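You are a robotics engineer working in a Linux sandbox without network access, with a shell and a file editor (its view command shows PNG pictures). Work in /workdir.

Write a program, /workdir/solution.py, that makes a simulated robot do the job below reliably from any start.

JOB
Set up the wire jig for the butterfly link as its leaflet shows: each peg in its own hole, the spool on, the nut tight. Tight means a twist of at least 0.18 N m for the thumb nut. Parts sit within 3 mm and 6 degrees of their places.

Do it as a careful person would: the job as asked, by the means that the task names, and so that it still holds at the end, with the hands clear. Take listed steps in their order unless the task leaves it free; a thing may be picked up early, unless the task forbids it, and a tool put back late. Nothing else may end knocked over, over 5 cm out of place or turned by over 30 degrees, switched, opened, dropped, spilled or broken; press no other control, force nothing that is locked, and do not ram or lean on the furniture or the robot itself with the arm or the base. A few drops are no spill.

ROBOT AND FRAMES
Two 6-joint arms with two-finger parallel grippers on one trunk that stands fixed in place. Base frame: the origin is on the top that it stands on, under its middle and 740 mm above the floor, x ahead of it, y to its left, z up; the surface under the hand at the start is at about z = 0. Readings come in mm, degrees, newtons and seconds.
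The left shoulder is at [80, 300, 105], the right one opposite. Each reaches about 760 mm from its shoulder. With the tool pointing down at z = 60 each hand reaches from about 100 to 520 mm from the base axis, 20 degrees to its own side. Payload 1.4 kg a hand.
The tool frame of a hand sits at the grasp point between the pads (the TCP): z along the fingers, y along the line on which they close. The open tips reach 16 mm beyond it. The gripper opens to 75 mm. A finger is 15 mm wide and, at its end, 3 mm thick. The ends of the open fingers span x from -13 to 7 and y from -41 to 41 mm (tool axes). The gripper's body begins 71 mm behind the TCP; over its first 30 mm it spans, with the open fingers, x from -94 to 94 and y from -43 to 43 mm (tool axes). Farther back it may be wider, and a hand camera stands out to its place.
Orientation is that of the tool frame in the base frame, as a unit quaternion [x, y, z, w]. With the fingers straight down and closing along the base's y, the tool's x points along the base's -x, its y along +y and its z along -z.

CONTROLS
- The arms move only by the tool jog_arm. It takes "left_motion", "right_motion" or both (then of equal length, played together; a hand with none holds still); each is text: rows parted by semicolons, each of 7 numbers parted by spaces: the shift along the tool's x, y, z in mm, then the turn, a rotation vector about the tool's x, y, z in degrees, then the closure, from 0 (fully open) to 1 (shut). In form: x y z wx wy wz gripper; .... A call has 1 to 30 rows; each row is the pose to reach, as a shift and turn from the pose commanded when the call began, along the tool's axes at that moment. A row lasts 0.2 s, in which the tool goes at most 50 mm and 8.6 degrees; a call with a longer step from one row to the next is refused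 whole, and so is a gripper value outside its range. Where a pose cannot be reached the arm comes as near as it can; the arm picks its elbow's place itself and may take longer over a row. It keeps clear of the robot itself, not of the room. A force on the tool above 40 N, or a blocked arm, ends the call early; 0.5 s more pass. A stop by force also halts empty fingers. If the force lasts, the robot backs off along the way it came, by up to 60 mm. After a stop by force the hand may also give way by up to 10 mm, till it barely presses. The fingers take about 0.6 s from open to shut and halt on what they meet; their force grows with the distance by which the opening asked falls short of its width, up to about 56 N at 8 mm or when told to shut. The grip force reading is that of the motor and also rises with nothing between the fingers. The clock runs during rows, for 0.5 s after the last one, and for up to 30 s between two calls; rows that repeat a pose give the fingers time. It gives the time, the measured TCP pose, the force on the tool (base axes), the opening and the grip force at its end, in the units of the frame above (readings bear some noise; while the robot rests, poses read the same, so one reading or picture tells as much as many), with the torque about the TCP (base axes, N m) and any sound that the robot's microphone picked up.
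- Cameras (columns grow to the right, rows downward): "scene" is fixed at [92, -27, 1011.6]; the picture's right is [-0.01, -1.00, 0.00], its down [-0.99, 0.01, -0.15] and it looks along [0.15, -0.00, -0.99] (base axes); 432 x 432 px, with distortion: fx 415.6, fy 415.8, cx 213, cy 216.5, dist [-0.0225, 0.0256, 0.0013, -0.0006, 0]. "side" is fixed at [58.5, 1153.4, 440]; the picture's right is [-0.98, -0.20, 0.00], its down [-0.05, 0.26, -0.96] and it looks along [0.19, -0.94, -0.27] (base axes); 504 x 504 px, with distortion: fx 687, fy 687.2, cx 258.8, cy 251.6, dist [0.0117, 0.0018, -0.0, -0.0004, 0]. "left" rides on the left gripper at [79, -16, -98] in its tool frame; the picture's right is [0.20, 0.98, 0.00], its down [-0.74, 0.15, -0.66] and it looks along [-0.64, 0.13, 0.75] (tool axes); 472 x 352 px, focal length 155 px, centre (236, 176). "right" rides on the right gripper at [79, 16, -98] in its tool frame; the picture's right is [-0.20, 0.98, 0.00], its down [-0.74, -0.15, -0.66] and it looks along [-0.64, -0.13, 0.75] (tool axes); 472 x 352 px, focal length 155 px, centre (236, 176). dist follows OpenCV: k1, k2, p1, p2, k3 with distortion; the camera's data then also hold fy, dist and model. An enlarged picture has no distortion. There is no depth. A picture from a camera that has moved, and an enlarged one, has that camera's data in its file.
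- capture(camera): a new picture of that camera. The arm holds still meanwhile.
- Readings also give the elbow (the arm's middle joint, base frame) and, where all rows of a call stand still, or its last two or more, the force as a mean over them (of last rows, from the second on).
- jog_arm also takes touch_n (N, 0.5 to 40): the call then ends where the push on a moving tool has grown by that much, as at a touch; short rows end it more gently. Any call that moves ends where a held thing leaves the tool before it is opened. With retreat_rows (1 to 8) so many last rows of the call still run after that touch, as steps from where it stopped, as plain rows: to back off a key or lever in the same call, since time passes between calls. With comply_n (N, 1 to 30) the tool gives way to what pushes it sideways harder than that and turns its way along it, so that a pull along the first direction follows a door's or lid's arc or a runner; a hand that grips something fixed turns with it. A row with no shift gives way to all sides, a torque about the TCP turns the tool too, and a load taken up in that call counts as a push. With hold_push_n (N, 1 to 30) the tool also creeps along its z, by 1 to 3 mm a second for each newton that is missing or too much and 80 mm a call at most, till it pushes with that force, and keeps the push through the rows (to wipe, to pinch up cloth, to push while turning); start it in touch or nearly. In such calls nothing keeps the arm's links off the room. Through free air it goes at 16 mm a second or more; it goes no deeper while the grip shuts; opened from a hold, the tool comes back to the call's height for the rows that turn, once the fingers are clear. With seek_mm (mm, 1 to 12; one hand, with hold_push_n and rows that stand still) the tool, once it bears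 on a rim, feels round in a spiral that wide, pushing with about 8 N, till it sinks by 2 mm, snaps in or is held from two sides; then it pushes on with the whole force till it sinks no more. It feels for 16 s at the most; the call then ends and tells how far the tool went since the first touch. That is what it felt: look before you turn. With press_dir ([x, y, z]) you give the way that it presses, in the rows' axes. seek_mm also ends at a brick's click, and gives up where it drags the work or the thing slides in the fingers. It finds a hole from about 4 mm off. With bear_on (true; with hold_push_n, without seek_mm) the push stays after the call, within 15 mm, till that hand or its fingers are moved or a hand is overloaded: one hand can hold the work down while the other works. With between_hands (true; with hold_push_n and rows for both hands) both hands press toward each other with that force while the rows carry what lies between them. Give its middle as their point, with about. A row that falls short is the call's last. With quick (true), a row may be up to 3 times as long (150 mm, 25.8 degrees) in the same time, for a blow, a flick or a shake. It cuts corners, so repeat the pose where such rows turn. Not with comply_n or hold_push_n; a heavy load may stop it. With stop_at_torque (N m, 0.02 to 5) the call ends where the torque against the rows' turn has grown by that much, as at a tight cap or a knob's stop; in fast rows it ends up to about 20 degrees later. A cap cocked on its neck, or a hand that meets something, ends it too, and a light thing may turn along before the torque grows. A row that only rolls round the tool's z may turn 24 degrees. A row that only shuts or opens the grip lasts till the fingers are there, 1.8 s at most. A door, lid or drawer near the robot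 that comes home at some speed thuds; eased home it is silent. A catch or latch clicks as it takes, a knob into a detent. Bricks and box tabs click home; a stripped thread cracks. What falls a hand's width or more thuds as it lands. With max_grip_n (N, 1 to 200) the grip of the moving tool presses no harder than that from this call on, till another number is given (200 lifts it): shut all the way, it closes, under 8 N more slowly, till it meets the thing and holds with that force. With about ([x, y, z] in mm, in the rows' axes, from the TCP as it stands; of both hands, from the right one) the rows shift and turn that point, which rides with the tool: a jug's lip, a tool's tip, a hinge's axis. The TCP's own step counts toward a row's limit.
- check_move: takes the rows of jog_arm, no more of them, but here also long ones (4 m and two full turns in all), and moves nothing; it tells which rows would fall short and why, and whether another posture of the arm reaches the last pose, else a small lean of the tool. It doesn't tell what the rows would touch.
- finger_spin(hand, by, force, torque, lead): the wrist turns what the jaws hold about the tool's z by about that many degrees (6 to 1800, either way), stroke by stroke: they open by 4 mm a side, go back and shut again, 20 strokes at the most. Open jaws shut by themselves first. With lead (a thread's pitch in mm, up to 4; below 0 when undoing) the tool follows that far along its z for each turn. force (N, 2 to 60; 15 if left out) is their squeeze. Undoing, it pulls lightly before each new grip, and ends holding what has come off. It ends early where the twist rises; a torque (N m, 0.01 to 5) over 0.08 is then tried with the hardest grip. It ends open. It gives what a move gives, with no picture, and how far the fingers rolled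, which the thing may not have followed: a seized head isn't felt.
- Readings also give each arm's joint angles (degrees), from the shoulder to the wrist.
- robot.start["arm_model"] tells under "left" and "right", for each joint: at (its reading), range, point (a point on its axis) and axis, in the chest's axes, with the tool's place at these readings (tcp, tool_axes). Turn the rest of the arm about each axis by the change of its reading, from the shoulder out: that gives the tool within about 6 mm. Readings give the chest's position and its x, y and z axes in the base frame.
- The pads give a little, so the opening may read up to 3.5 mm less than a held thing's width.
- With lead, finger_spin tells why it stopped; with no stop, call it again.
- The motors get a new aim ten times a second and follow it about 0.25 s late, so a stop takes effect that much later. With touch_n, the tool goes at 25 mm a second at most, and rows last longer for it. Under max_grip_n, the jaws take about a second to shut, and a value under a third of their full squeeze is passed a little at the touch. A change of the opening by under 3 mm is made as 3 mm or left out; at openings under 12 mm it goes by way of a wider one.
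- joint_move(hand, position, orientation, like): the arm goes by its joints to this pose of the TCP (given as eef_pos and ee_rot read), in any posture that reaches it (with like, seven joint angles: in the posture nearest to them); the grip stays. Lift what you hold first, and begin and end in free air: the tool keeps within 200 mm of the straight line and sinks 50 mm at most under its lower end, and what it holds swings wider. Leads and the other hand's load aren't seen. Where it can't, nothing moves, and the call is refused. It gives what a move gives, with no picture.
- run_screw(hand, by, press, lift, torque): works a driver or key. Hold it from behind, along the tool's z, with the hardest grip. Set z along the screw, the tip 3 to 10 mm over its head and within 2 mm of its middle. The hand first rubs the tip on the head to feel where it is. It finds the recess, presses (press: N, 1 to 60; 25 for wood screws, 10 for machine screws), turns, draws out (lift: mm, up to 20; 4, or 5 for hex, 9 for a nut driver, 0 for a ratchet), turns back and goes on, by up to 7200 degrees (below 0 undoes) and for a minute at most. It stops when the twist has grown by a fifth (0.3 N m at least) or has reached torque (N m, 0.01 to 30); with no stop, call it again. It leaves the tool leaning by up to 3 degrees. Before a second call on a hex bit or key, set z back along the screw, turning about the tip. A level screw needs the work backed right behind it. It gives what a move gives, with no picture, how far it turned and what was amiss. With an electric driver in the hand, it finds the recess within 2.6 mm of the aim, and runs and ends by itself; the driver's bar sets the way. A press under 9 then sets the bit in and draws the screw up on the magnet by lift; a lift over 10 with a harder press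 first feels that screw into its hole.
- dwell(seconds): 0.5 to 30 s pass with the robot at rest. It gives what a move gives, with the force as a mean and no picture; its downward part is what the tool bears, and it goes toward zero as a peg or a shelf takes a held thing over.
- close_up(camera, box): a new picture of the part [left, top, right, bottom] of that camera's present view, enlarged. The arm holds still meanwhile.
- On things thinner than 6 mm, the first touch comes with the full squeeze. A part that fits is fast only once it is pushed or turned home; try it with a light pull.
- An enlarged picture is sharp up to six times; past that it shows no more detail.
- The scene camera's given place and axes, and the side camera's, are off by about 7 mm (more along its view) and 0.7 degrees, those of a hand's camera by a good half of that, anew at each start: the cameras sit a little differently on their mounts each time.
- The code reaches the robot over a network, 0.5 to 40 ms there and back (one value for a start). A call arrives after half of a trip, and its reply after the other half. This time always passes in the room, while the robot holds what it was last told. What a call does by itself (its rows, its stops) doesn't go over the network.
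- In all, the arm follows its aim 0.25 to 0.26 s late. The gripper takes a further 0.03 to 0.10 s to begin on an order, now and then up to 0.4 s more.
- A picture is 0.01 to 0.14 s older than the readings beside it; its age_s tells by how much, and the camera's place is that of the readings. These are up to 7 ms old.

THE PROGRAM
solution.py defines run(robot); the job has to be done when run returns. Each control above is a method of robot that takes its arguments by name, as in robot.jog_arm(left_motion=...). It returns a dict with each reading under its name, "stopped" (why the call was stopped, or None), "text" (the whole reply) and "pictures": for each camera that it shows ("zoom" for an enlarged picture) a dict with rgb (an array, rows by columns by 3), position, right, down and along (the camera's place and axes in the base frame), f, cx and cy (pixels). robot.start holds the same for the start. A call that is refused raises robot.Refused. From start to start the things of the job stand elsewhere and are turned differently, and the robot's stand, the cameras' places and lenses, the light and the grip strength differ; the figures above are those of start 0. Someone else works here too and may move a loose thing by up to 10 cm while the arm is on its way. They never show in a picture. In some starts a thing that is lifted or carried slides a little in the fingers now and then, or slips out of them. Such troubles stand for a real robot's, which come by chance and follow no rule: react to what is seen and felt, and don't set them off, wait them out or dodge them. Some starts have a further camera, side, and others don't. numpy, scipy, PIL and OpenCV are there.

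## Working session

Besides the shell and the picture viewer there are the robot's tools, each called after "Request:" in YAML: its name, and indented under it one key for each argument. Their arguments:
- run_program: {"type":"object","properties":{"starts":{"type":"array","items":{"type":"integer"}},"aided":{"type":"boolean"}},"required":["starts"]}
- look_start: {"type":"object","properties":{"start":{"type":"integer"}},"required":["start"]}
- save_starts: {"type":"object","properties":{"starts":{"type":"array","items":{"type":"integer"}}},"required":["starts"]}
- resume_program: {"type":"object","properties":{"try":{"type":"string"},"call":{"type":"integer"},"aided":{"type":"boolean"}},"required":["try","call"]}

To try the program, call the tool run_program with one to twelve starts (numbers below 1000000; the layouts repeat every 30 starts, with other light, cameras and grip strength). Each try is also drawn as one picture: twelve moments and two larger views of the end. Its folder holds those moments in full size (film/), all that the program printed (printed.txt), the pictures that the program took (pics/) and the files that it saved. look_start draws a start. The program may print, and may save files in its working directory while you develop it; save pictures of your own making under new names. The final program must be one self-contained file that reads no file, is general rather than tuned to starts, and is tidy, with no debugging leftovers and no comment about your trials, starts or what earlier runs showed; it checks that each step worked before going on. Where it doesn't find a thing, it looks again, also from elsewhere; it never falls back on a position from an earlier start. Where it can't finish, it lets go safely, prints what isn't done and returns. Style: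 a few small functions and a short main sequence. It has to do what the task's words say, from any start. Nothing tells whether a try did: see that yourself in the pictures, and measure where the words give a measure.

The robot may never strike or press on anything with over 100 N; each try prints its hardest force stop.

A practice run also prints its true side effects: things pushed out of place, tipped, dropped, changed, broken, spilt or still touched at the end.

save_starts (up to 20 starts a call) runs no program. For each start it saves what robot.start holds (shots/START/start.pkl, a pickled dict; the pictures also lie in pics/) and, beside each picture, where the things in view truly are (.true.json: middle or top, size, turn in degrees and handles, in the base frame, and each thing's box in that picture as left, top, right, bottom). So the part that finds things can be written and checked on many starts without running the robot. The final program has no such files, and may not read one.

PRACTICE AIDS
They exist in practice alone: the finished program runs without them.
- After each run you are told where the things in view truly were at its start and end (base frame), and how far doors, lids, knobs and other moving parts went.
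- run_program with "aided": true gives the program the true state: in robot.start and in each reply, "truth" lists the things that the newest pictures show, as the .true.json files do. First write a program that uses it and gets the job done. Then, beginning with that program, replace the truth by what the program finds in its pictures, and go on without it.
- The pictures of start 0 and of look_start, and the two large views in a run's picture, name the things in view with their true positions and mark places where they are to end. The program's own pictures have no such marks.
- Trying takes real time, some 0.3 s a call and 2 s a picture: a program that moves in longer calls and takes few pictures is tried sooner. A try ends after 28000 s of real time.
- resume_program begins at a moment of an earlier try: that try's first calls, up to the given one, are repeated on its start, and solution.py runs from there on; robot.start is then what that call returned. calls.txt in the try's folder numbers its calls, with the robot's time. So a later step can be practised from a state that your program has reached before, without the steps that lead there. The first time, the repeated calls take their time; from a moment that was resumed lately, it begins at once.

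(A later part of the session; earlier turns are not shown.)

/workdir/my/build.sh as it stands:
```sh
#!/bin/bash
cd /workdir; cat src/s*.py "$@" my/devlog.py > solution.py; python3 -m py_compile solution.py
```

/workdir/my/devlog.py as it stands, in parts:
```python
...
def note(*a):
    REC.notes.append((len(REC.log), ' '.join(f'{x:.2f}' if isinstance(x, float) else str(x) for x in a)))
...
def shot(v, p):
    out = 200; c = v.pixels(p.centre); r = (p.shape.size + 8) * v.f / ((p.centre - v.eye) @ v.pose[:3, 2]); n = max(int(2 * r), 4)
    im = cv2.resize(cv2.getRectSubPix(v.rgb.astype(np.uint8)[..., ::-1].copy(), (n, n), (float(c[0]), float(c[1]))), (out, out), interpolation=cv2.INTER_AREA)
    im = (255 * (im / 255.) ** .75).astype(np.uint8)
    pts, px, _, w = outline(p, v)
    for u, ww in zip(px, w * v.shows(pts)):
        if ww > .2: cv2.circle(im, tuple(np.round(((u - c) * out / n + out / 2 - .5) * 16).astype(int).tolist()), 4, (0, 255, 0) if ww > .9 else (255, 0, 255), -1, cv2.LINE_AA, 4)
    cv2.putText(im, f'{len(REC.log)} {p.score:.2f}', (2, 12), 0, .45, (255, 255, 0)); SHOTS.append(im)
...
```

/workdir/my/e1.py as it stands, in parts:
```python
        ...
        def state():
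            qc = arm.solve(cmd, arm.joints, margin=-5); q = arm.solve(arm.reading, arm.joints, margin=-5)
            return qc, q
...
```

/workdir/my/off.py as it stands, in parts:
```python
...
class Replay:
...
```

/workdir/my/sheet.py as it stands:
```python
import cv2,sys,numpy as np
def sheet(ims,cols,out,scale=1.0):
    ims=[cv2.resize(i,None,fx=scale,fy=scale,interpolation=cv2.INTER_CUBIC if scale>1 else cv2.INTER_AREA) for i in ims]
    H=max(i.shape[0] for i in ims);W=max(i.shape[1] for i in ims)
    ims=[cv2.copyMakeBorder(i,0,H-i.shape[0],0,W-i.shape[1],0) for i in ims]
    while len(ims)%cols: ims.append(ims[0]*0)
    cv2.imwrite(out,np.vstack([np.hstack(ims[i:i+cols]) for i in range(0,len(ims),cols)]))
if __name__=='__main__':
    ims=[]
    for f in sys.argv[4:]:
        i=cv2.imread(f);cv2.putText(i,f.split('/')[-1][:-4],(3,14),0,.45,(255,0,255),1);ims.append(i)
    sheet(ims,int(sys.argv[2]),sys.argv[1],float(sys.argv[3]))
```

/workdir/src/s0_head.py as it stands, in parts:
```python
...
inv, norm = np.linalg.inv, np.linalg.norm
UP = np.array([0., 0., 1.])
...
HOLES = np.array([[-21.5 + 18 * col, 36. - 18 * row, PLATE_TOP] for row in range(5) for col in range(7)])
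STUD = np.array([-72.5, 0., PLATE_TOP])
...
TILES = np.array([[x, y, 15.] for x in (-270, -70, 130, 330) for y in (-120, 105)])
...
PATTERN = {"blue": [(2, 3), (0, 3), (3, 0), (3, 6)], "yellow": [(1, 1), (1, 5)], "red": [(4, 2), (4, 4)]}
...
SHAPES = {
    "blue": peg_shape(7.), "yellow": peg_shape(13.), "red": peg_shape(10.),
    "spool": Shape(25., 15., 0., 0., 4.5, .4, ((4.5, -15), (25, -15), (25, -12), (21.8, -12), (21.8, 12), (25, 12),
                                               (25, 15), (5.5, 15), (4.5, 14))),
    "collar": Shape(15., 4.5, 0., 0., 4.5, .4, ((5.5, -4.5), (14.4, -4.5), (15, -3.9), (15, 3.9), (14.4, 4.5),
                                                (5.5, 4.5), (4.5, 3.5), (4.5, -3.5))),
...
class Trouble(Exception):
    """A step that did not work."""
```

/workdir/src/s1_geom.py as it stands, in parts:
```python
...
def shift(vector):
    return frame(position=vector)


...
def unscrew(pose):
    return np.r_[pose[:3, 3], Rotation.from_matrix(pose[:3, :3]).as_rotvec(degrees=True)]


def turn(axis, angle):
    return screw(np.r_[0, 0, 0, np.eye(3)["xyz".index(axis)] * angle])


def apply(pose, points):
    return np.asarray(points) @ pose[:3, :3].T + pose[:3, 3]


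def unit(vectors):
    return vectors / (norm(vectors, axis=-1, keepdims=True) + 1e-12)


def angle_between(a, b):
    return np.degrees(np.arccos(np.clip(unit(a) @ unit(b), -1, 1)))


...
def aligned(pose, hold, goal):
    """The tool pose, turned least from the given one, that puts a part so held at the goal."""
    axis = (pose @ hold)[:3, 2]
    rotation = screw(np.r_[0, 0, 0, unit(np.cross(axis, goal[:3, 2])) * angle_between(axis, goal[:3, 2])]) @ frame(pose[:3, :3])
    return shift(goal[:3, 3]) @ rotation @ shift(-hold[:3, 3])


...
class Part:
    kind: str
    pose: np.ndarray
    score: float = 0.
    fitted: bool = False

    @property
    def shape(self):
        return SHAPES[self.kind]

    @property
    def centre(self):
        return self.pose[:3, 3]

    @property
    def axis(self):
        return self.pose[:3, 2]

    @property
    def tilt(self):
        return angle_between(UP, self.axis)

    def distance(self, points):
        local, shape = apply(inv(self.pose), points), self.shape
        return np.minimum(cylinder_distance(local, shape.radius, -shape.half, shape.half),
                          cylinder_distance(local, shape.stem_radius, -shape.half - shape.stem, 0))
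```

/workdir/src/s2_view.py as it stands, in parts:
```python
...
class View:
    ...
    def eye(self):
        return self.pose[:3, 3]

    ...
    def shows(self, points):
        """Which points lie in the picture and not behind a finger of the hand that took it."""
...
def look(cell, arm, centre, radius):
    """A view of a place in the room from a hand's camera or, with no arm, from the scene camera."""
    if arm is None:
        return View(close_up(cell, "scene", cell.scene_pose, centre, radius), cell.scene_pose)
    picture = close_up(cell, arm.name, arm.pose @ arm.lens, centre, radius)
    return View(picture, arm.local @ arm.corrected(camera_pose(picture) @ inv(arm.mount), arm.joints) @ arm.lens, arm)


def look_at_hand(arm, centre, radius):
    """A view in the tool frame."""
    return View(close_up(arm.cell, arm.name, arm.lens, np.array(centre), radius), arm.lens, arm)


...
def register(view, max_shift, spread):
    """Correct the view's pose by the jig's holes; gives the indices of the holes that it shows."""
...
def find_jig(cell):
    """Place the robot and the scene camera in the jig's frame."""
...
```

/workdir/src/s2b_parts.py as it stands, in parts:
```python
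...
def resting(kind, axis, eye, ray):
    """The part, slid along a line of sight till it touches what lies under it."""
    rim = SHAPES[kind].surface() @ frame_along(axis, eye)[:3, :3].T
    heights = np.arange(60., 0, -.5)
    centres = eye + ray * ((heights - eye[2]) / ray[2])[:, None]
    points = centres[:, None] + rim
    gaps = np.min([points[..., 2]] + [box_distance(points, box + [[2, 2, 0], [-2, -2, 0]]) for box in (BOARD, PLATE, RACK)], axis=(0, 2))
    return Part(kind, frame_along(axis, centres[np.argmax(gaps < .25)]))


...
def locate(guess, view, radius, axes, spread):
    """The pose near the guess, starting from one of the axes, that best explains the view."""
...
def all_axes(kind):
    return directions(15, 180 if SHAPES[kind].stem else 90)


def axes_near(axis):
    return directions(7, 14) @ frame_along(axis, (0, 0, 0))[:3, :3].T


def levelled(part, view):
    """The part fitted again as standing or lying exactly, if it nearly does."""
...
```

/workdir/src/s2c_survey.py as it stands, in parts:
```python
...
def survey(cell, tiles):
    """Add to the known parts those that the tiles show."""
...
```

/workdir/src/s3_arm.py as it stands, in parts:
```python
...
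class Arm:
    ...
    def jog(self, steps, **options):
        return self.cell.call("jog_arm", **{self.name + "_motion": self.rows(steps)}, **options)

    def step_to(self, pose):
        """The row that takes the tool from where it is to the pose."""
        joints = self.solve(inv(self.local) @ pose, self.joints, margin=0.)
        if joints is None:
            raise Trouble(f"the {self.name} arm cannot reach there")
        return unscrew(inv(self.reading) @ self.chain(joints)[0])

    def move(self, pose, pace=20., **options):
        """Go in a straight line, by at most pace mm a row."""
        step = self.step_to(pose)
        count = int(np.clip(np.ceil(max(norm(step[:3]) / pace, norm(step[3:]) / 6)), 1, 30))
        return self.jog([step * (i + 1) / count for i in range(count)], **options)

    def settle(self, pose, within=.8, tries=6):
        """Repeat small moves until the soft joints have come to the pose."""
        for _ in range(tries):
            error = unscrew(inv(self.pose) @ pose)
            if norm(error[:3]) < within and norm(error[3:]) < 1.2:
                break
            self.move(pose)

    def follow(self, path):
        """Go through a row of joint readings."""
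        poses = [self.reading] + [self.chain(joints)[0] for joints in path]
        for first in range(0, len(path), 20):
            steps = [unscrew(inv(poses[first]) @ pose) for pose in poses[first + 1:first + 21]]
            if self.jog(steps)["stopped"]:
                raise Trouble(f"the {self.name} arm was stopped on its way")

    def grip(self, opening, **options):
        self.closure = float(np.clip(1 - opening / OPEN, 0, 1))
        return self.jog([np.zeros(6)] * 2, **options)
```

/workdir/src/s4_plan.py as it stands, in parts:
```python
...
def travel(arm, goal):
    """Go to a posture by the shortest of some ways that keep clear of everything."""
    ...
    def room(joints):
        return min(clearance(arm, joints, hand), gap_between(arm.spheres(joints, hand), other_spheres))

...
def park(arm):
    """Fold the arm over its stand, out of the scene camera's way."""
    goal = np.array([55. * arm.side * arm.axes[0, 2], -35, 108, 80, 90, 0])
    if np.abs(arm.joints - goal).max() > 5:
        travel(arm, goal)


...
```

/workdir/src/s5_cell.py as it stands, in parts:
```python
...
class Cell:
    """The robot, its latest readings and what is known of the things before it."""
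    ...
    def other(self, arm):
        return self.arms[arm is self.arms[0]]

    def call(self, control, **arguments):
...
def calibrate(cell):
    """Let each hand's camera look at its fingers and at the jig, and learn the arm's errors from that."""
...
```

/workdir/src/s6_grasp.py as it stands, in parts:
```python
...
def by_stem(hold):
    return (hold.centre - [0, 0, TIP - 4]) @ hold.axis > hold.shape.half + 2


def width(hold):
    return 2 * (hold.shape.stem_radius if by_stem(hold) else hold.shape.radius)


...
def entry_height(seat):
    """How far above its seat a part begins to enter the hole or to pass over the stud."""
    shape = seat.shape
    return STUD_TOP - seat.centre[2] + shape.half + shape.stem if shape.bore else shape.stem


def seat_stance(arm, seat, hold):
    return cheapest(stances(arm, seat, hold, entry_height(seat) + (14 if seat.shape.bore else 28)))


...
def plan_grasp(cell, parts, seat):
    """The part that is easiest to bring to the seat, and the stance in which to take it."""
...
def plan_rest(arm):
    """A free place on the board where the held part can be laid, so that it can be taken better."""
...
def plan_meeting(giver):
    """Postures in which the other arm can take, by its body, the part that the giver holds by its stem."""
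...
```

```bash
cd /workdir && cp -r src my/src_v1 && python3 - <<'EOF'
import re
p='src/s3_arm.py';s=open(p).read()
a=s.index('    def move(self');b=s.index('    def follow(self')
s=s[:a]+'''    def move(self, pose, pace=20., **options):
        """Go in a straight line, by at most pace mm a row, and let the joints come to rest."""
        return self.glide(self.step_to(pose), pace, **options)

    def nudge(self, vector, pace=10., **options):
        """Shift the tool without turning it, so that the wrist's friction stays as it is."""
        return self.glide(np.r_[vector @ self.pose[:3, :3], 0, 0, 0], pace, **options)

    def glide(self, step, pace, **options):
        count = int(np.clip(np.ceil(max(norm(step[:3]) / pace, norm(step[3:]) / 6)), 1, 28))
        return self.jog([step * min(i + 1, count) / count for i in range(count + 2)], **options)

    def settle(self, pose, within):
        """Go to the pose and make up for what the soft joints leave undone."""
        self.move(pose)
        for _ in range(4):
            if norm(unscrew(inv(self.pose) @ pose)[3:]) > 1.8:
                self.move(pose)
            elif norm((pose - self.pose)[:3, 3]) > within:
                self.nudge(.7 * (pose - self.pose)[:3, 3])

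'''+s[b:]
s=s.replace('''    @property
    def pose(self):''','''    @property
    def force(self):
        return self.cell.base[:3, :3] @ self.cell.state[self.name + "_ft_force"]

    @property
    def pose(self):''')
s=s.replace('''    @property
    def base(self):''','''    @property
    def load(self):
        """The held part as it lies in the room."""
        return Part(self.held.kind, self.pose @ self.held.pose)

    @property
    def base(self):''')
open(p,'w').write(s)
p='src/s1_geom.py';s=open(p).read()
s=s.replace('''    @property
    def tilt(self):''','''    @property
    def nose(self):
        """The middle of the end that goes first when it is fitted."""
        return self.centre - (self.shape.half + self.shape.stem) * self.axis

    @property
    def tilt(self):''')
open(p,'w').write(s)
p='src/s2b_parts.py';s=open(p).read()
s+='''def slid(part, eye, centre, weights=np.eye(3)):
    """The part moved along its line of sight to where it is nearest to the centre."""
    ray = part.centre - eye
    return Part(part.kind, shift(ray * (ray @ weights @ (centre - part.centre)) / (ray @ weights @ ray)) @ part.pose, part.score)


def grounded(part, eye):
    """A picture tells little of a part's distance, so take it from what the part seems to rest on."""
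    top = resting(part.kind, part.axis, eye, part.centre - eye).centre
    for drop in (0, part.shape.stem):
        if abs(top[2] - drop - part.centre[2]) < 5:
            return slid(part, eye, top - drop * UP, np.diag(UP))
    return part


'''
s=s.replace('''    heights = np.arange(60., 0, -.5)''','''    heights = np.arange(60., 0, -.5)''')
open(p,'w').write(s)
EOF
cat > src/s7_act.py <<'EOF'
# ---------------------------------------------------------------- handling the parts

def sight_part(arm, part, radius, axes):
    """The part as the hand's camera shows it, within the radius of where it is expected."""
    view = look(arm.cell, arm, part.centre, part.shape.size + radius + 3)
    seen = locate(part, view, radius, axes, [min(radius, 12) / 2] * 3 + [6] * 3)
    seen = levelled(locate(seen, view, 3, axes_near(seen.axis), [3, 3, 3, 5, 5, 5]), view)
    raw = seen.centre[2]  #dbg
    seen = slid(seen, view.eye, part.centre) if arm.cell.other(arm).held else grounded(seen, view.eye)
    note('sight', part.kind, seen.centre, 'raw', raw, 'moved', seen.centre - part.centre, 'tilt', seen.tilt, 'turned', angle_between(seen.axis, part.axis), 'score', seen.score); shot(view, seen)  #dbg
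    if seen.score < .85:
        raise Trouble(f"the {part.kind} is not where it was")
    return seen


def sight_held(arm, lifted=True):
    """Check that the part is in the fingers and see how it sits. Once lifted, it can only have slid down."""
    held, down = arm.held, -arm.pose[2, :3]
    if not -5 < arm.opening - width(held) < 2:
        raise Trouble(f"the {held.kind} is not in the fingers")
    view = look_at_hand(arm, held.centre, held.shape.size + 10)
    axes = np.array([turn("y", angle)[:3, :3] @ unit(held.axis * [1, 0, 1]) for angle in range(-30, 31, 6)])
    seen = locate(held, view, 8, axes, [2, 2, 2, 3, 5, 3])
    raw = seen.centre  #dbg
    seen = slid(seen, view.eye, held.centre, np.eye(3) + np.outer(down, down) * (-.9 if lifted else 9))
    note('held', seen.centre, 'raw', raw, 'moved', seen.centre - held.centre, 'axis', seen.axis, 'turned', angle_between(seen.axis, held.axis), 'score', seen.score, 'open', arm.opening); shot(view, seen)  #dbg
    if seen.score < .5:
        raise Trouble(f"the {held.kind} sits badly in the fingers")
    arm.held = seen


def sight_jig(arm):
    """Correct the hand's pose by the holes that its camera shows."""
    view = look(arm.cell, arm, HOLES.mean(0), 62)
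    before = view.pose
    holes = register(view, 8, (3, 1.2))
    if len(holes) == 0:
        raise Trouble("the jig's holes are not to be seen")
    was = arm.pose  #dbg
    arm.local = view.pose @ inv(before) @ arm.local
    note('jig', len(holes), unscrew(inv(was) @ arm.pose))  #dbg


def close_on(stance, part):
    """Bring the fingers round the part, led by the camera, and shut them."""
    arm = stance.arm
    arm.grip(stance.opening)
    for back in (part.shape.half + 12, 0):
        arm.settle(shift(back * stance.way) @ aligned(stance.pose, stance.hold.pose, part.pose), within=1.5)
        part = sight_part(arm, part, 6, axes_near(part.axis))
        for _ in range(3):
            miss = part.centre + back * stance.way - apply(arm.pose, stance.hold.centre)
            if norm(miss) > 1:
                arm.nudge(.7 * miss)
    arm.held = Part(part.kind, inv(arm.pose) @ part.pose)
    note('closing', arm.held.centre - stance.hold.centre, arm.held.axis)  #dbg
    arm.held.pose[1, 3] = 0
    arm.grip(0, max_grip_n=40)
    sight_held(arm, lifted=False)


def pick(stance, part):
    """Take the part up. Gives False if it turns out to lie otherwise than was thought."""
    arm, cell = stance.arm, stance.arm.cell
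    park(cell.other(arm))
    travel(arm, stance.ready)
    arm.grip(stance.opening + 20)
    seen = sight_part(arm, part, 20, all_axes(part.kind))
    if angle_between(seen.axis, part.axis) > 10 or abs(seen.centre[2] - part.centre[2]) > 7:
        part.pose = seen.pose
        if angle_between(seen.axis, (stance.pose @ stance.hold.pose)[:3, 2]) > 10:
            return False
    close_on(stance, seen)
    cell.parts.remove(part)
    arm.nudge(35 * UP, pace=8)
    return True


def let_go(arm, opening, away):
    arm.held = None
    arm.grip(opening)
    arm.nudge(away)


def lay_down(arm):
    rest, stance = plan_rest(arm)
    note('lay', rest.centre, rest.axis, stance.cost)  #dbg
    travel(arm, stance.ready)
    sight_held(arm)
    arm.settle(shift(8 * UP) @ aligned(stance.pose, arm.held.pose, rest.pose), within=2)
    lower(arm, rest.nose - 6 * UP, steer=False)
    note('laid', arm.load.centre - rest.centre)  #dbg
    let_go(arm, stance.opening, 35 * stance.way)
    arm.cell.parts.append(rest)


def hand_over(giver):
    sight_held(giver)
    stance, joints = plan_meeting(giver)
    taker = stance.arm
    travel(giver, joints)
    sight_held(giver)
    taker.grip(stance.opening + 20)
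    travel(taker, stance.ready)
    close_on(stance, sight_part(taker, giver.load, 20, axes_near(giver.load.axis)))
    let_go(giver, giver.opening + 14, -45 * giver.pose[:3, 2])
    park(giver)
    return taker


def lower(arm, goal, steer=True, stride=2.5):
    """Lower the held part's nose to the goal step by step. Gives False, easing off, if something bears it first."""
    free, lag = arm.force[2], 0.
    while (miss := goal - arm.load.nose)[2] < -.8:
        step = np.r_[.6 * steer * miss[:2], max(miss[2], -stride)]
        r = arm.nudge(step)
        lag = max(0., lag + miss[2] - step[2] - (goal - arm.load.nose)[2])
        note('  down', arm.load.nose - goal, 'lag', lag, arm.force, r['stopped'])  #dbg
        if lag > 4.5 or (lag > 1 and arm.force[2] - free > 6):
            arm.nudge(.7 * lag * UP)
            return False
    return True


def enter(arm, seat, stance):
    """Find the hole or the stud with the held part's nose."""
    mouth = seat.nose + entry_height(seat) * UP
    for attempt in range(5):
        sight_held(arm)
        arm.settle(shift((entry_height(seat) + 11) * UP) @ aligned(stance.pose, arm.held.pose, seat.pose), within=1.5)
        sight_jig(arm)
        if lower(arm, mouth + 4 * UP):
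            sight_jig(arm)
            if lower(arm, mouth - 5 * UP + OFFSET):
                return
        note('blocked', arm.load.nose - mouth)  #dbg
        r = arm.jog([np.zeros(6)] * 3, hold_push_n=8, seek_mm=4, press_dir=(-arm.pose[2, :3]).round(3).tolist())
        note('seek', arm.load.nose - mouth, arm.force, r['stopped'], r['text'].split('time:')[0], r['text'].split('chest axes')[1][50:])  #dbg
        sight_held(arm)
        if arm.load.nose[2] < mouth[2] - 4 or seat.kind == 'nut':
            return
        arm.nudge(10 * UP)
    raise Trouble(f"the {seat.kind} does not go on")


def insert(arm, seat):
    """Lead the held part into its hole or over the stud, down to its seat."""
    stance = seat_stance(arm, seat, arm.held)
    travel(arm, stance.ready)
    enter(arm, seat, stance)
    if seat.kind == 'nut':
        for _ in range(5):
            r = arm.cell.call('finger_spin', hand=arm.name, by=1800, lead=1.25, torque=.25)
            note('spin', arm.load.nose - seat.nose, arm.force, r['stopped'], r['text'].split('time:')[0], r['text'].split('chest axes')[1][50:], list(r))  #dbg
            if r['stopped']: break
    else:
        lower(arm, seat.nose + 5 * UP, steer=False, stride=6)
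        lower(arm, seat.nose - 8 * UP, steer=False)
    note('home', arm.load.nose - seat.nose)  #dbg
    let_go(arm, stance.opening, 30 * stance.way)
    sight_jig(arm)
    view = look(arm.cell, arm, seat.centre, seat.shape.size + 15)
    seen = slid(locate(seat, view, 12, axes_near(UP), [3, 3, 3, 3, 3, 3]), view.eye, seat.centre, np.diag([1, 1, 0]))
    note('SEATED', seat.kind, seen.centre - seat.centre, seen.tilt, seen.score); shot(view, seen)  #dbg
    arm.cell.parts.append(seat)


def install(cell, seat):
    for _ in range(5):
        part, stance = plan_grasp(cell, [part for part in cell.parts if part.kind == seat.kind and not part.fitted], seat)
        if not pick(stance, part):
            continue
        arm = hand_over(stance.arm) if by_stem(stance.arm.held) else stance.arm
        if seat_stance(arm, seat, arm.held).cost < 15 and (seat.kind != "nut" or arm.held.tilt > 172):
            return insert(arm, seat)
        lay_down(arm)


def seats():
    """Where the parts belong, in the leaflet's order."""
    places = [(kind, HOLES[7 * row + col]) for kind, holes in PATTERN.items() for row, col in holes]
    places += [("spool", STUD), ("collar", STUD + 30 * UP), ("nut", STUD + 44 * UP)]
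    return [Part(kind, shift(place + SHAPES[kind].half * UP), fitted=True) for kind, place in places]


OFFSET = np.zeros(3)  #dbg
def run(robot):
    cell = Cell(robot)
    find_jig(cell)
    for arm in cell.arms:
        park(arm)
    calibrate(cell)
    survey(cell, [(look(cell, None, centre, 175), centre, 150) for centre in TILES])
    for seat in seats():
        install(cell, seat)
EOF
cat > my/e2.py <<'EOF'
_seats = seats
def seats():
    s = _seats(); return s[:2] + s[8:]
EOF
my/build.sh my/e2.py
```

```text
(no output)
```

Request:
run_program:
  starts: [0,7]

```text
start 0: the program ran to its end; ended at 471 s after 283 calls; force stops 0; side effects: none; picture: runs/013_start0/film.png
truly, at the start (base frame, mm): small blue peg middle [166.0, -132.0, 15.0], turned -131.0 degrees; small blue peg middle [197.0, 52.0, 15.0], turned 40.0 degrees; small blue peg middle [436.0, -78.0, 25.0], turned -22.0 degrees; small blue peg middle [178.0, 88.0, 15.0], turned 149.0 degrees; medium red peg middle [392.0, 26.0, 25.0], turned 8.0 degrees; medium red peg middle [429.0, -171.0, 25.0], turned 71.0 degrees; large yellow peg middle [238.0, -253.0, 15.0], turned 32.0 degrees; large yellow peg middle [445.0, -10.0, 25.0], turned 154.0 degrees; copper wire spool middle [446.0, 221.0, 25.0], turned 96.0 degrees; brake collar middle [293.0, 279.0, 15.0], turned -116.0 degrees; thumb nut middle [226.0, 271.0, 17.0], turned -6.0 degrees; teal t-shirt middle [308.0, -470.0, 36.0], its own corners (two of the hem, then the upper outer ends) [[307.0, -549.0, 5.0], [304.0, -476.0, 5.0], [410.0, -427.0, 5.0], [228.0, -519.0, 5.0]], the middle of its top edge [337.0, -387.0, 9.0], 20% lying open; white basket middle [317.0, -473.0, 43.0], turned -4.0 degrees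; wire jig middle [300.0, 82.0, 46.0], turned -94.0 degrees; short white ring cone middle [638.0, -325.0, 28.0], turned -94.0 degrees; tall white ring cone middle [671.0, -282.0, 40.0], turned -94.0 degrees
truly, at the end (base frame, mm): small blue peg middle [166.0, -132.0, 15.0], turned -131.0 degrees; small blue peg middle [197.0, 52.0, 15.0], turned 40.0 degrees; small blue peg middle [335.0, 46.0, 32.0], turned -8.0 degrees; small blue peg middle [298.0, 49.0, 32.0], turned 103.0 degrees; medium red peg middle [393.0, 25.0, 25.0], turned 8.0 degrees; medium red peg middle [429.0, -172.0, 25.0], turned 71.0 degrees; large yellow peg middle [238.0, -253.0, 15.0], turned 32.0 degrees; large yellow peg middle [445.0, -10.0, 25.0], turned 154.0 degrees; copper wire spool middle [306.0, 154.0, 43.0], turned 66.0 degrees; brake collar middle [307.0, 154.0, 63.0], turned -129.0 degrees; thumb nut middle [306.0, 154.0, 75.0], turned 89.0 degrees; wire jig middle [301.0, 81.0, 46.0], turned -94.0 degrees; green project board middle [350.0, 71.0, 13.0], turned -94.0 degrees; teal t-shirt middle [308.0, -470.0, 36.0], its own corners (two of the hem, then the upper outer ends) [[307.0, -549.0, 5.0], [304.0, -476.0, 5.0], [410.0, -427.0, 5.0], [228.0, -519.0, 5.0]], the middle of its top edge [337.0, -387.0, 9.0], 20% lying open; white basket middle [317.0, -473.0, 43.0], turned -4.0 degrees; wire jig leaflet middle [616.0, 45.0, 133.0], turned -93.0 degrees

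start 7: the program ran to its end; ended at 101 s after 82 calls; force stops 0; side effects: none; picture: runs/013_start7/film.png
truly, at the start (base frame, mm): small blue peg middle [318.0, -285.0, 15.0], turned 61.0 degrees; small blue peg middle [144.0, -83.0, 15.0], turned 136.0 degrees; small blue peg middle [468.0, -143.0, 25.0], turned 6.0 degrees; small blue peg middle [195.0, 33.0, 25.0], turned -167.0 degrees; medium red peg middle [359.0, -27.0, 25.0], turned -94.0 degrees; medium red peg middle [402.0, -226.0, 15.0], turned 151.0 degrees; large yellow peg middle [264.0, -201.0, 29.0], turned -88.0 degrees; large yellow peg middle [465.0, 18.0, 25.0], turned 6.0 degrees; copper wire spool middle [401.0, 194.0, 25.0], turned 149.0 degrees; brake collar middle [265.0, 311.0, 5.0], turned 1.0 degrees; thumb nut middle [218.0, 235.0, 17.0], turned 157.0 degrees; teal t-shirt middle [338.0, -505.0, 36.0], its own corners (two of the hem, then the upper outer ends) [[345.0, -584.0, 5.0], [335.0, -512.0, 5.0], [435.0, -453.0, 5.0], [263.0, -562.0, 5.0]], the middle of its top edge [359.0, -420.0, 9.0], 20% lying open; white basket middle [348.0, -508.0, 43.0], turned 2.0 degrees; short brown ring cone middle [633.0, 361.0, 28.0], turned -88.0 degrees; short white ring cone middle [653.0, -329.0, 28.0], turned -88.0 degrees; wire jig middle [277.0, 43.0, 46.0], turned -88.0 degrees
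truly, at the end (base frame, mm): small blue peg middle [318.0, -285.0, 15.0], turned 61.0 degrees; small blue peg middle [202.0, -66.0, 17.0], turned 93.0 degrees; small blue peg middle [468.0, -143.0, 25.0], turned 6.0 degrees; small blue peg middle [195.0, 33.0, 25.0], turned -167.0 degrees; medium red peg middle [359.0, -27.0, 25.0], turned -94.0 degrees; medium red peg middle [402.0, -226.0, 15.0], turned 151.0 degrees; large yellow peg middle [264.0, -201.0, 29.0], turned -88.0 degrees; large yellow peg middle [465.0, 18.0, 25.0], turned 6.0 degrees; copper wire spool middle [401.0, 194.0, 25.0], turned 149.0 degrees; brake collar middle [265.0, 311.0, 5.0], turned 1.0 degrees; thumb nut middle [218.0, 235.0, 17.0], turned 157.0 degrees; wire jig middle [277.0, 43.0, 46.0], turned -88.0 degrees; green project board middle [327.0, 37.0, 13.0], turned -88.0 degrees; teal t-shirt middle [338.0, -505.0, 36.0], its own corners (two of the hem, then the upper outer ends) [[345.0, -584.0, 5.0], [335.0, -512.0, 5.0], [435.0, -453.0, 5.0], [263.0, -562.0, 5.0]], the middle of its top edge [359.0, -420.0, 9.0], 20% lying open; white basket middle [348.0, -508.0, 43.0], turned 2.0 degrees; wire jig leaflet middle [597.0, 45.0, 133.0], turned -88.0 degrees
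st):
  File "solution.py", line 1380, in run
    try: _run(REC)
         ~~~~^^^^^
  File "solution.py", line 1349, in run
    install(cell, seat)
    ~~~~~~~^^^^^^^^^^^^
  File "solution.py", line 1329, in install
    return insert(arm, seat)
  File "solution.py", line 1303, in insert
    travel(arm, stance.ready)
    ~~~~~~^^^^^^^^^^^^^^^^^^^
  File "solution.py", line 869, in travel
    arm.follow(best[1])
    ~~~~~~~~~~^^^^^^^^^
  File "solution.py", line 775, in follow
    raise Trouble(f"the {self.name} arm was stopped on its way")
<run_path>.Trouble: the left arm was stopped on its way
```

```bash
cd /workdir; tail -n +7 runs/013_start0/notes.txt | cut -c1-330
```

```text
62 plan blue [   1.34 -122.04   20.  ] 0 left cost 0.98 0.04 hold [ 0.5  0.  12. ] [-0.  0. -1.] open 27.00 [ 58.77   5.86 110.63  66.59  89.84  -5.16]
65 sight blue [   2.75 -123.05   20.  ] raw 17.75 moved [ 1.41 -1.01  0.  ] tilt 0.10 turned 0.10 score 1.56
68 sight blue [   3.05 -122.89   20.  ] raw 18.03 moved [0.3  0.16 0.  ] tilt 0.03 turned 0.09 score 1.70
73 sight blue [   3.15 -122.38   20.  ] raw 17.99 moved [0.1  0.51 0.  ] tilt 0.04 turned 0.01 score 1.55
74 closing [-0.11  0.56 -0.5 ] [ 0. -0. -1.]
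76 held [ 1.56 -0.07 11.59] raw [ 0.11  0.22 13.58] moved [ 1.16 -0.07  0.09] axis [ 0.  0. -1.] turned 0.45 score 1.14 open 12.80
79 held [ 1.57 -0.01 11.65] raw [-0.34  0.37 14.31] moved [0.02 0.05 0.07] axis [-0.    0.01 -1.  ] turned 0.31 score 1.05 open 12.80
84 jig 28 [ 2.59  0.86  0.9   0.47  0.02 -0.43]
85   down [-1.17 -0.25  3.32] lag 0.47 [1.62 1.22 0.  ] None
86   down [-1.03 -0.01  1.14] lag 0.80 [0.66 0.55 0.4 ] None
87   down [0.05 0.18 0.89] lag 1.68 [0.48 0.24 0.9 ] None
88   down [0.12 0.26 0.58] lag 2.26 [0.59 0.14 0.6 ] None
89 jig 29 [ 0.38  0.02 -0.34 -0.07 -0.01  0.02]
90   down [ 0.08 -0.36  7.54] lag 0.12 [ 0.05 -0.7  -0.4 ] None
91   down [0.12 0.14 5.15] lag 0.24 [0.67 0.45 0.7 ] None
92   down [-0.51  0.28  1.77] lag 0.00 [0.16 0.61 0.1 ] None
93   down [-0.71  0.08  0.58] lag 0.58 [1.52 1.21 1.2 ] None
94   down [-0.55  0.17  0.47] lag 0.47 [-0.57 -0.44  0.  ] None
95   down [ 0.17 -0.02 11.37] lag 0.40 [-1.1   0.02  0.5 ] None
96   down [-0.16 -0.21  9.27] lag 0.80 [-0.01  0.2  -0.3 ] None
97   down [ 0.05 -0.35  8.17] lag 2.20 [-0.14 -0.81  3.4 ] None
98   down [-1.23  0.51  7.69] lag 4.22 [ 1.56  0.61 14.2 ] None
99 home [-1.32  1.04 -0.  ]
102 jig 28 [-1.   -0.14  0.84  0.08  0.1   0.25]
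103 SEATED blue [-0.   -0.05 -0.18] 0.26 1.50
103 plan blue [149.54 147.12  30.  ] 0 right cost 1.31 0.02 hold [ 0.5  0.  12. ] [-0.17  0.   -0.98] open 27.00 [29.76 37.38 63.29 67.66 87.96  1.72]
109 sight blue [151.27 144.2   30.  ] raw 27.77 moved [ 1.73 -2.92  0.  ] tilt 0.17 turned 0.17 score 1.59
115 sight blue [151.24 144.18  30.  ] raw 28.18 moved [-0.02 -0.01  0.  ] tilt 0.23 turned 0.07 score 1.70
121 sight blue [151.1  142.45  30.  ] raw 27.13 moved [-0.14 -1.73  0.  ] tilt 0.32 turned 0.10 score 1.50
123 closing [ 0.46  0.02 -0.36] [-0.18  0.01 -0.98]
125 held [-0.72  0.08 11.75] raw [-2.52 -0.41 14.11] moved [-1.68  0.08  0.11] axis [-0.18  0.01 -0.98] turned 0.23 score 0.70 open 13.00
128 held [-0.72  0.03 11.72] raw [-2.62 -0.49 14.21] moved [ 0.   -0.05 -0.04] axis [-0.18 -0.   -0.98] turned 0.50 score 0.75 open 13.00
131 jig 33 [-1.71 -0.98  0.55 -0.19  0.06  0.22]
132   down [1.08 1.36 2.32] lag 0.00 [-3.24  1.77  0.9 ] None
133   down [0.04 0.62 0.63] lag 0.63 [-2.7   1.31  0.6 ] None
134 jig 33 [-0.51 -1.78  0.06  0.01  0.    0.2 ]
135   down [0.2  0.66 6.66] lag 0.00 [-2.94  1.79  0.5 ] None
136   down [-0.13  0.28  4.28] lag 0.12 [-1.85  2.07  0.4 ] None
137   down [ 0.57 -0.02  1.76] lag 0.10 [-2.13  0.35  1.1 ] None
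138   down [ 0.41 -0.24  1.28] lag 1.38 [ 0.18 -1.09  0.6 ] None
139   down [ 0.61  0.1  -1.23] lag 0.15 [-1.48  1.1   0.9 ] None
140   down [ 0.73  0.16 11.37] lag 1.11 [-0.23  0.38  0.7 ] None
141   down [ 0.76 -0.05  8.38] lag 0.61 [-0.49 -0.14  3.1 ] None
142   down [ 0.64 -0.42  7.99] lag 2.72 [ 0.96 -0.83  2.6 ] None
143   down [ 0.36 -0.63  7.38] lag 4.61 [-1.07  0.93  8.9 ] None
144 home [ 0.71 -0.56  0.39]
147 jig 32 [ 1.    1.22  0.35 -0.01  0.03 -0.1 ]
148 SEATED blue [0.19 0.12 0.21] 0.55 1.59
148 plan spool [-149.69  135.92   25.  ] 0 left cost 0.76 0.09 hold [ 0.5  0.  12. ] [-0.17  0.   -0.98] open 63.00 [10.69 30.85 75.6  66.71 91.07  6.65]
153 sight spool [-149.9   133.89   25.  ] raw 22.98 moved [-0.21 -2.04  0.  ] tilt 0.56 turned 0.56 score 2.17
160 sight spool [-148.86  133.56   25.5 ] raw 23.63 moved [ 1.04 -0.33  0.5 ] tilt 0.63 turned 0.12 score 2.31
166 sight spool [-147.78  132.54   25.5 ] raw 22.97 moved [ 1.08 -1.02  0.  ] tilt 0.63 turned 0.03 score 2.21
169 closing [ 0.81  0.09 -0.28] [-0.16 -0.   -0.99]
171 held [ 0.85 -0.35 11.75] raw [-1.24  0.06 14.62] moved [-0.46 -0.35  0.03] axis [-0.17  0.   -0.99] turned 0.29 score 1.86 open 49.00
174 held [ 0.85 -0.34 11.76] raw [-1.24  0.07 14.64] moved [0.   0.01 0.01] axis [-0.17  0.   -0.99] turned 0.08 score 2.01 open 49.00
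180 jig 31 [-1.13  0.72 -1.22  0.22 -0.17 -0.18]
181   down [-0.72 -0.97  7.05] lag 0.45 [1.05 0.78 0.2 ] None
182   down [-0.08 -0.78  4.98] lag 0.88 [-0.95  0.63 -1.9 ] None
183   down [-0.31  0.28  2.61] lag 1.01 [-0.45 -2.04 -1.8 ] None
184   down [ 0.07 -0.83 -0.01] lag 0.89 [0.32 1.13 0.1 ] None
185 jig 30 [ 0.34  1.04 -0.34 -0.04 -0.   -0.18]
186   down [-0.61  0.27  8.01] lag 1.24 [-0.28 -0.32 -1.  ] None
187   down [-0.73 -1.    5.42] lag 1.15 [ 0.09  0.21 -0.1 ] None
188   down [-0.94 -0.89  3.2 ] lag 1.44 [-0.03  0.4  -1.1 ] None
189   down [-0.18 -0.92  0.47] lag 1.20 [-0.84 -0.86 -0.7 ] None
190   down [ 0.27 -1.13 38.6 ] lag 0.13 [-0.75 -0.66 -1.2 ] None
191   down [-0.09 -1.03 31.71] lag 0.00 [-0.09 -0.11 -1.3 ] None
192   down [-0.   -1.23 26.02] lag 0.31 [-0.41  0.17 -1.3 ] None
193   down [ 0.28 -1.22 20.09] lag 0.38 [-0.7  -0.05 -0.6 ] None
194   down [ 0.19 -1.13 13.78] lag 0.07 [-0.88 -0.26 -1.1 ] None
195   down [ 0.24 -1.19  7.88] lag 0.17 [-0.31 -1.23 -0.6 ] None
196   down [-0.04 -0.92  3.41] lag 1.70 [-0.54  0.56 -0.4 ] None
197   down [-0.07 -1.58 -0.67] lag 1.03 [ 0.04 -0.6  -1.7 ] None
198   down [-0.06 -1.68 10.04] lag 0.21 [ 0.01 -0.2  -1.4 ] None
199   down [-0.46 -1.03  9.45] lag 2.12 [ 0.76 -0.75  9.8 ] None
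200 home [-0.36 -1.02  1.67]
203 jig 27 [ 0.41 -1.07 -0.03 -0.01 -0.    0.31]
204 SEATED spool [ 0.12 -0.05  0.18] 0.10 2.18
204 plan collar [-196.87  -19.96   14.5 ] 0 left cost 5.36 2.27 hold [ 0.5  0.  16. ] [-0.  0. -1.] open 43.00 [  4.44   5.89 110.95  66.24  89.85   0.5 ]
207 sight collar [-197.36  -23.88   14.5 ] raw 11.73 moved [-0.49 -3.92  0.  ] tilt 0.15 turned 0.15 score 2.31
211 sight collar [-197.04  -23.44   14.5 ] raw 12.01 moved [0.32 0.44 0.  ] tilt 0.25 turned 0.11 score 2.28
214 sight collar [-196.11  -23.86   14.5 ] raw 11.79 moved [ 0.94 -0.42  0.  ] tilt 0.31 turned 0.06 score 2.28
217 closing [-0.62  0.1  -1.34] [-0. -0. -1.]
219 held [-0.44 -0.35 14.64] raw [-2.34  0.02 17.27] moved [-0.32 -0.35 -0.02] axis [-0.   -0.01 -1.  ] turned 0.47 score 1.45 open 27.90
222 held [-0.45 -0.43 14.72] raw [-2.22 -0.09 17.18] moved [-0.01 -0.09  0.08] axis [-0.01  0.   -1.  ] turned 1.01 score 1.33 open 27.90
227 jig 33 [-1.52 -0.51 -1.7   0.48 -0.26 -0.17]
228   down [-0.18 -0.87  5.61] lag 0.22 [0.71 1.25 0.2 ] None
229   down [-0.11 -1.4   4.48] lag 1.60 [0.81 1.26 1.  ] None
230   down [-0.36 -1.77  1.56] lag 1.18 [0.35 0.73 0.  ] None
231   down [-0.36 -0.34  0.92] lag 2.10 [ 0.12 -1.7   0.2 ] None
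232   down [-0.14 -0.43  0.22] lag 2.32 [0.7  0.05 0.2 ] None
233 jig 33 [ 0.56  0.15 -0.4  -0.01  0.05  0.07]
234   down [-0.52  0.31  8.26] lag 1.15 [-0.19 -0.11  0.3 ] None
235   down [-0.46 -1.05  6.49] lag 1.88 [0.68 0.25 2.1 ] None
236   down [-0.05 -1.61  3.44] lag 1.33 [ 0.64 -0.56  0.9 ] None
237   down [-0.48 -1.36  0.55] lag 0.94 [ 1.27 -0.91  1.1 ] None
238   down [-0.19 -1.26  8.33] lag 0.00 [-0.02 -1.1   0.5 ] None
239   down [-0.3  -1.49  2.16] lag 0.00 [ 0.23 -0.38  2.1 ] None
240   down [-0.29 -1.54  0.65] lag 0.65 [ 1.5 -1.3  1.3] None
241   down [-0.13 -1.42 10.84] lag 0.00 [ 1.21 -0.11  2.8 ] None
242   down [ 0.22 -1.74 10.44] lag 2.10 [ 1.08  1.68 12.2 ] None
243 home [-0.11 -1.5   2.65]
246 jig 33 [-0.62  0.09  0.69 -0.02 -0.04 -0.06]
247 SEATED collar [-0.45  0.03  0.68] 0.08 2.03
247 plan nut [-183.75  -86.78   19.5 ] 0 left cost 1.19 0.45 hold [ 0.5  0.  12. ] [-0. -0. -1.] open 39.00 [ 16.26 -10.63 126.37  67.36  89.79 -32.67]
250 sight nut [-185.42  -89.35   19.5 ] raw 18.50 moved [-1.66 -2.58 -0.  ] tilt 0.05 turned 0.05 score 1.65
254 sight nut [-183.9  -89.3   19.5] raw 18.39 moved [1.52 0.06 0.  ] tilt 0.14 turned 0.10 score 1.70
257 sight nut [-184.76  -89.79   19.5 ] raw 18.18 moved [-0.86 -0.49  0.  ] tilt 0.20 turned 0.07 score 1.70
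259 closing [ 0.28 -0.36 -0.6 ] [ 0. -0. -1.]
261 held [-0.26 -0.38 11.32] raw [-1.24 -0.19 12.65] moved [-1.05 -0.38 -0.08] axis [-0.01  0.   -1.  ] turned 0.93 score 1.45 open 24.90
264 held [-0.27 -0.44 11.36] raw [-1.39 -0.23 12.87] moved [-0.01 -0.07  0.04] axis [-0.01  0.02 -1.  ] turned 0.87 score 1.43 open 24.90
267 jig 33 [-1.27 -0.18 -1.49  0.45 -0.39 -0.13]
268   down [-0.31 -0.68  7.7 ] lag 1.73 [0.59 0.14 0.5 ] None
269   down [-0.79 -1.13  4.27] lag 0.80 [0.05 0.71 0.3 ] None
270   down [-0.88 -1.1   2.27] lag 1.30 [-0.47 -0.43  0.7 ] None
271   down [-1.   -0.29 -0.23] lag 1.07 [-0.59 -0.14 -0.1 ] None
272 jig 33 [ 0.28  0.17 -0.41 -0.01  0.07 -0.01]
273   down [-0.62 -0.45  7.51] lag 0.83 [ 0.68 -1.15 -0.2 ] None
274   down [-0.45 -1.1   5.36] lag 1.19 [ 0.85 -0.64  0.7 ] None
275   down [-0.8  -1.01  3.  ] lag 1.33 [-0.12  0.29  0.4 ] None
276   down [-0.24 -0.87  0.19] lag 1.02 [ 0.78 -1.15  2.1 ] None
277 spin [ 3.17  0.38 12.32] [ 0.71 -0.15 -0.5 ] None  0]]
fingers rolled: 1000.0
strokes: 7 ['stopped', 'text', 'time', 'left_eef_pos', 'left_ee_rot', 'left_ft_force', 'left_mean force', 'left_moment', 'left_opening', 'left_gripper_force', 'left_joint angles', 'left_elbow', 'right_eef_pos', 'right_ee_rot', 'right_ft_force', 'right_mean force', 'right_moment', 'right_opening', 'right_gripper_force', 'right_jo
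278 spin [ 4.51  1.1  11.44] [ 0.17 -0.99 -0.5 ] None  0]]
fingers rolled: 730.0
strokes: 5 ['stopped', 'text', 'time', 'left_eef_pos', 'left_ee_rot', 'left_ft_force', 'left_mean force', 'left_moment', 'left_opening', 'left_gripper_force', 'left_joint angles', 'left_elbow', 'right_eef_pos', 'right_ee_rot', 'right_ft_force', 'right_mean force', 'right_moment', 'right_opening', 'right_gripper_force', 'right_jo
279 spin [ 4.04  2.77 12.9 ] [-0.43 -1.03  0.  ] the jaws are shut, and hold nothing  0]]
fingers rolled: 0.0
strokes: 0
stopped: the jaws are shut, and hold nothing ['stopped', 'text', 'time', 'left_eef_pos', 'left_ee_rot', 'left_ft_force', 'left_mean force', 'left_moment', 'left_opening', 'left_gripper_force', 'left_joint angles', 'left_elbow', 'right_eef_pos', 'right_ee_rot', 'right_ft_force', 'right_mean force', 'right_moment', 'right_opening'
279 home [ 4.04  2.77 12.9 ]
282 jig 24 [ 0.29 -1.16  1.06  0.37  0.07 -0.58]
283 SEATED nut [0.02 0.1  2.3 ] 0.07 1.80
```

```bash
cd /workdir && tail -n +7 runs/013_start7/notes.txt | cut -c1-230 | head -8; tail -8 runs/013_start7/calls.txt | cut -c1-200; python3 - <<'EOF'
exec(open('/workdir/my/off.py').read())
rb=Replay('013_start7');r=rb.log[-1][2];print(r['text'])
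rb=Replay('013_start0')
for i in (275,276,277,278,279):
    r=rb.log[i][2];print(rb.log[i][0],{k:v for k,v in r.items() if k not in('text','pictures') and not k.startswith('right') and not k.startswith('chest')})
EOF
ls runs/013_start0/film; ls -la --time-style=full-iso runs/013_start0 | head -20
```

```text
63 plan blue [ 121.5  -135.68   20.  ] 0 left cost 0.58 0.06 hold [ 0.5  0.  12. ] [-0.  0. -1.] open 27.00 [78.69 37.87 65.73 74.16 88.71 -5.31]
67 sight blue [ 122.35 -138.08   20.  ] raw 18.65 moved [ 0.85 -2.4   0.  ] tilt 0.03 turned 0.03 score 1.49
71 sight blue [ 123.01 -139.69   20.  ] raw 20.10 moved [ 0.66 -1.61  0.  ] tilt 0.03 turned 0.05 score 1.58
76 sight blue [ 122.63 -138.87   20.  ] raw 20.15 moved [-0.37  0.81  0.  ] tilt 0.08 turned 0.07 score 1.42
78 closing [0.19 0.29 0.55] [-0. -0. -1.]
80 held [ 0.67  0.75 12.53] raw [ 1.49  0.53 11.39] moved [-0.02  0.75 -0.02] axis [ 0.    0.02 -1.  ] turned 0.98 score 1.13 open 13.10
82 Traceback (most recent call last):
  File "solution.py", line 1380, in run
75 92.9 s jog_arm
76 92.9 s close_up
77 94.3 s jog_arm
78 95.4 s jog_arm
79 97.3 s jog_arm
80 97.3 s close_up
81 99.4 s jog_arm
82 101.0 s jog_arm
time: 101.0
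left_eef_pos: [224.7, -34.4, 110.5]
left_ee_rot: [0.547, 0.837, -0.019, 0.016]
left_ft_force: [0.3, -0.7, -0.3]
left_moment: [0.01, 0.0, -0.02]
left_opening: 0.0
left_gripper_force: 45.4
left_joint angles: [63.7, 30.6, 0.0, 68.6, 78.2, 89.0, -2.7]
left_elbow: [128.1, 162.2, 332.1]
right_eef_pos: [136.2, -425.8, 229.0]
right_ee_rot: [0.461, 0.853, -0.127, 0.208]
right_ft_force: [0.7, -0.9, 1.4]
right_moment: [-0.05, 0.0, -0.03]
right_opening: 75.0
right_gripper_force: 0.0
right_joint angles: [-57.2, -36.1, 0.0, 105.3, 82.6, 91.2, -0.7]
right_elbow: [-13.1, -185.9, 318.0]
left joints allow a turn about the tool's z of: [120.0, -120.0]
chest position: [0.1, 0.1, 104.9]
chest axes: [[1.0, 0.0, 0.0], [0.0, 1.0, 0.0], [0.0, 0.0, 1.0]]
stopped in row 5 (left hand): the held thing left the tool; the commanded pose is now the measured one
jog_arm {'stopped': None, 'time': 322.5, 'left_eef_pos': [306.6, 162.7, 98.5], 'left_ee_rot': [0.279, 0.96, 0.012, -0.032], 'left_ft_force': [-1.2, -0.7, 2.1], 'left_mean force': [-0.65, -0.25, 0.54], 'left_moment': [-0.13, 0.04, 0.01], 'left_opening': 24.9, 'left_gripper_force': 33.8, 'left_joint angles': [29.8, 15.7, 0.0, 93.5, 74.7, 90.5, -2.6], 'left_elbow': [140.1, 254.0, 358.9], "left joints allow a turn about the tool's z of": [120.0, -120.0]}
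finger_spin {'stopped': None, 'time': 398.7, 'left_eef_pos': [310.0, 160.8, 98.8], 'left_ee_rot': [0.849, 0.527, 0.001, -0.035], 'left_ft_force': [-0.2, -0.7, -0.5], 'left_mean force': [0.21, 0.09, -0.94], 'left_moment': [0.01, 0.0, 0.01], 'left_opening': 38.9, 'left_gripper_force': 0.0, 'left_joint angles': [38.6, 8.0, 0.0, 102.5, 73.2, 91.5, -77.7], 'left_elbow': [104.1, 264.0, 366.0], 'fingers rolled': 1000.0, 'strokes': 7}
finger_spin {'stopped': None, 'time': 464.3, 'left_eef_pos': [310.6, 159.3, 98.0], 'left_ee_rot': [0.842, 0.538, 0.005, -0.038], 'left_ft_force': [-1.0, -0.1, -0.5], 'left_mean force': [0.56, -0.18, -0.58], 'left_moment': [-0.01, 0.03, 0.02], 'left_opening': 39.6, 'left_gripper_force': 0.1, 'left_joint angles': [38.9, 8.7, 0.0, 102.0, 73.2, 91.9, -75.8], 'left_elbow': [106.9, 262.1, 365.8], 'fingers rolled': 730.0, 'strokes': 5}
finger_spin {'stopped': 'the jaws are shut, and hold nothing', 'time': 468.4, 'left_eef_pos': [312.2, 159.6, 99.4], 'left_ee_rot': [0.842, 0.537, 0.007, -0.037], 'left_ft_force': [-1.0, 0.5, 0.0], 'left_mean force': [-0.81, 0.71, -0.4], 'left_moment': [-0.01, 0.0, 0.02], 'left_opening': 0.0, 'left_gripper_force': 43.2, 'left_joint angles': [38.8, 8.7, 0.0, 101.7, 73.3, 92.1, -76.0], 'left_elbow': [106.9, 262.1, 365.8], 'fingers rolled': 0.0, 'strokes': 0}
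jog_arm {'stopped': None, 'time': 469.6, 'left_eef_pos': [311.5, 159.0, 99.1], 'left_ee_rot': [0.843, 0.536, 0.008, -0.037], 'left_ft_force': [1.7, -1.4, 0.1], 'left_mean force': [0.49, -0.62, 0.06], 'left_moment': [-0.02, -0.01, 0.0], 'left_opening': 39.0, 'left_gripper_force': 0.0, 'left_joint angles': [39.0, 8.6, 0.0, 101.9, 73.2, 92.2, -76.1], 'left_elbow': [106.1, 263.0, 366.0], "left joints allow a turn about the tool's z of": [40.0, -210.0]}
00_0s.png
01_20s.png
02_48s.png
03_64s.png
04_92s.png
05_110s.png
06_143s.png
07_169s.png
08_214s.png
09_251s.png
10_312s.png
11_471s.png
total 50076
drwxr-xr-x  4 agent agent     4096 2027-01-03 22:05:56.207361630 +0000 .
drwxr-xr-x 30 agent agent     4096 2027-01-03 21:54:06.547335692 +0000 ..
-rw-r--r--  1 agent agent     5570 1970-01-01 00:00:00.000000000 +0000 calls.txt
drwxr-xr-x  2 agent agent     4096 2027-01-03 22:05:56.183361629 +0000 film
-rw-r--r--  1 agent agent  1040745 1970-01-01 00:00:00.000000000 +0000 film.png
-rw-r--r--  1 agent agent  2335761 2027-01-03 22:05:44.942768947 +0000 head.pkl
-rw-r--r--  1 agent agent 23467778 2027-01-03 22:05:44.947361218 +0000 log000.pkl
-rw-r--r--  1 agent agent  6711644 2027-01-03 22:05:44.951694747 +0000 log001.pkl
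-rw-r--r--  1 agent agent  6588172 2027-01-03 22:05:44.955361219 +0000 log002.pkl
-rw-r--r--  1 agent agent  5096290 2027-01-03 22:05:44.956477446 +0000 log003.pkl
-rw-r--r--  1 agent agent  5557469 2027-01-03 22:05:44.958151816 +0000 log004.pkl
-rw-r--r--  1 agent agent    11430 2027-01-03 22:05:44.959891546 +0000 notes.txt
drwxr-xr-x  2 agent agent    12288 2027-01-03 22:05:44.744557109 +0000 pics
-rw-r--r--  1 agent agent        0 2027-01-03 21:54:06.723335699 +0000 printed.txt
-rw-r--r--  1 agent agent   346484 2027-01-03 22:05:44.967361219 +0000 shots0.jpg
-rw-r--r--  1 agent agent    65622 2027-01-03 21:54:06.429501032 +0000 solution.py
```

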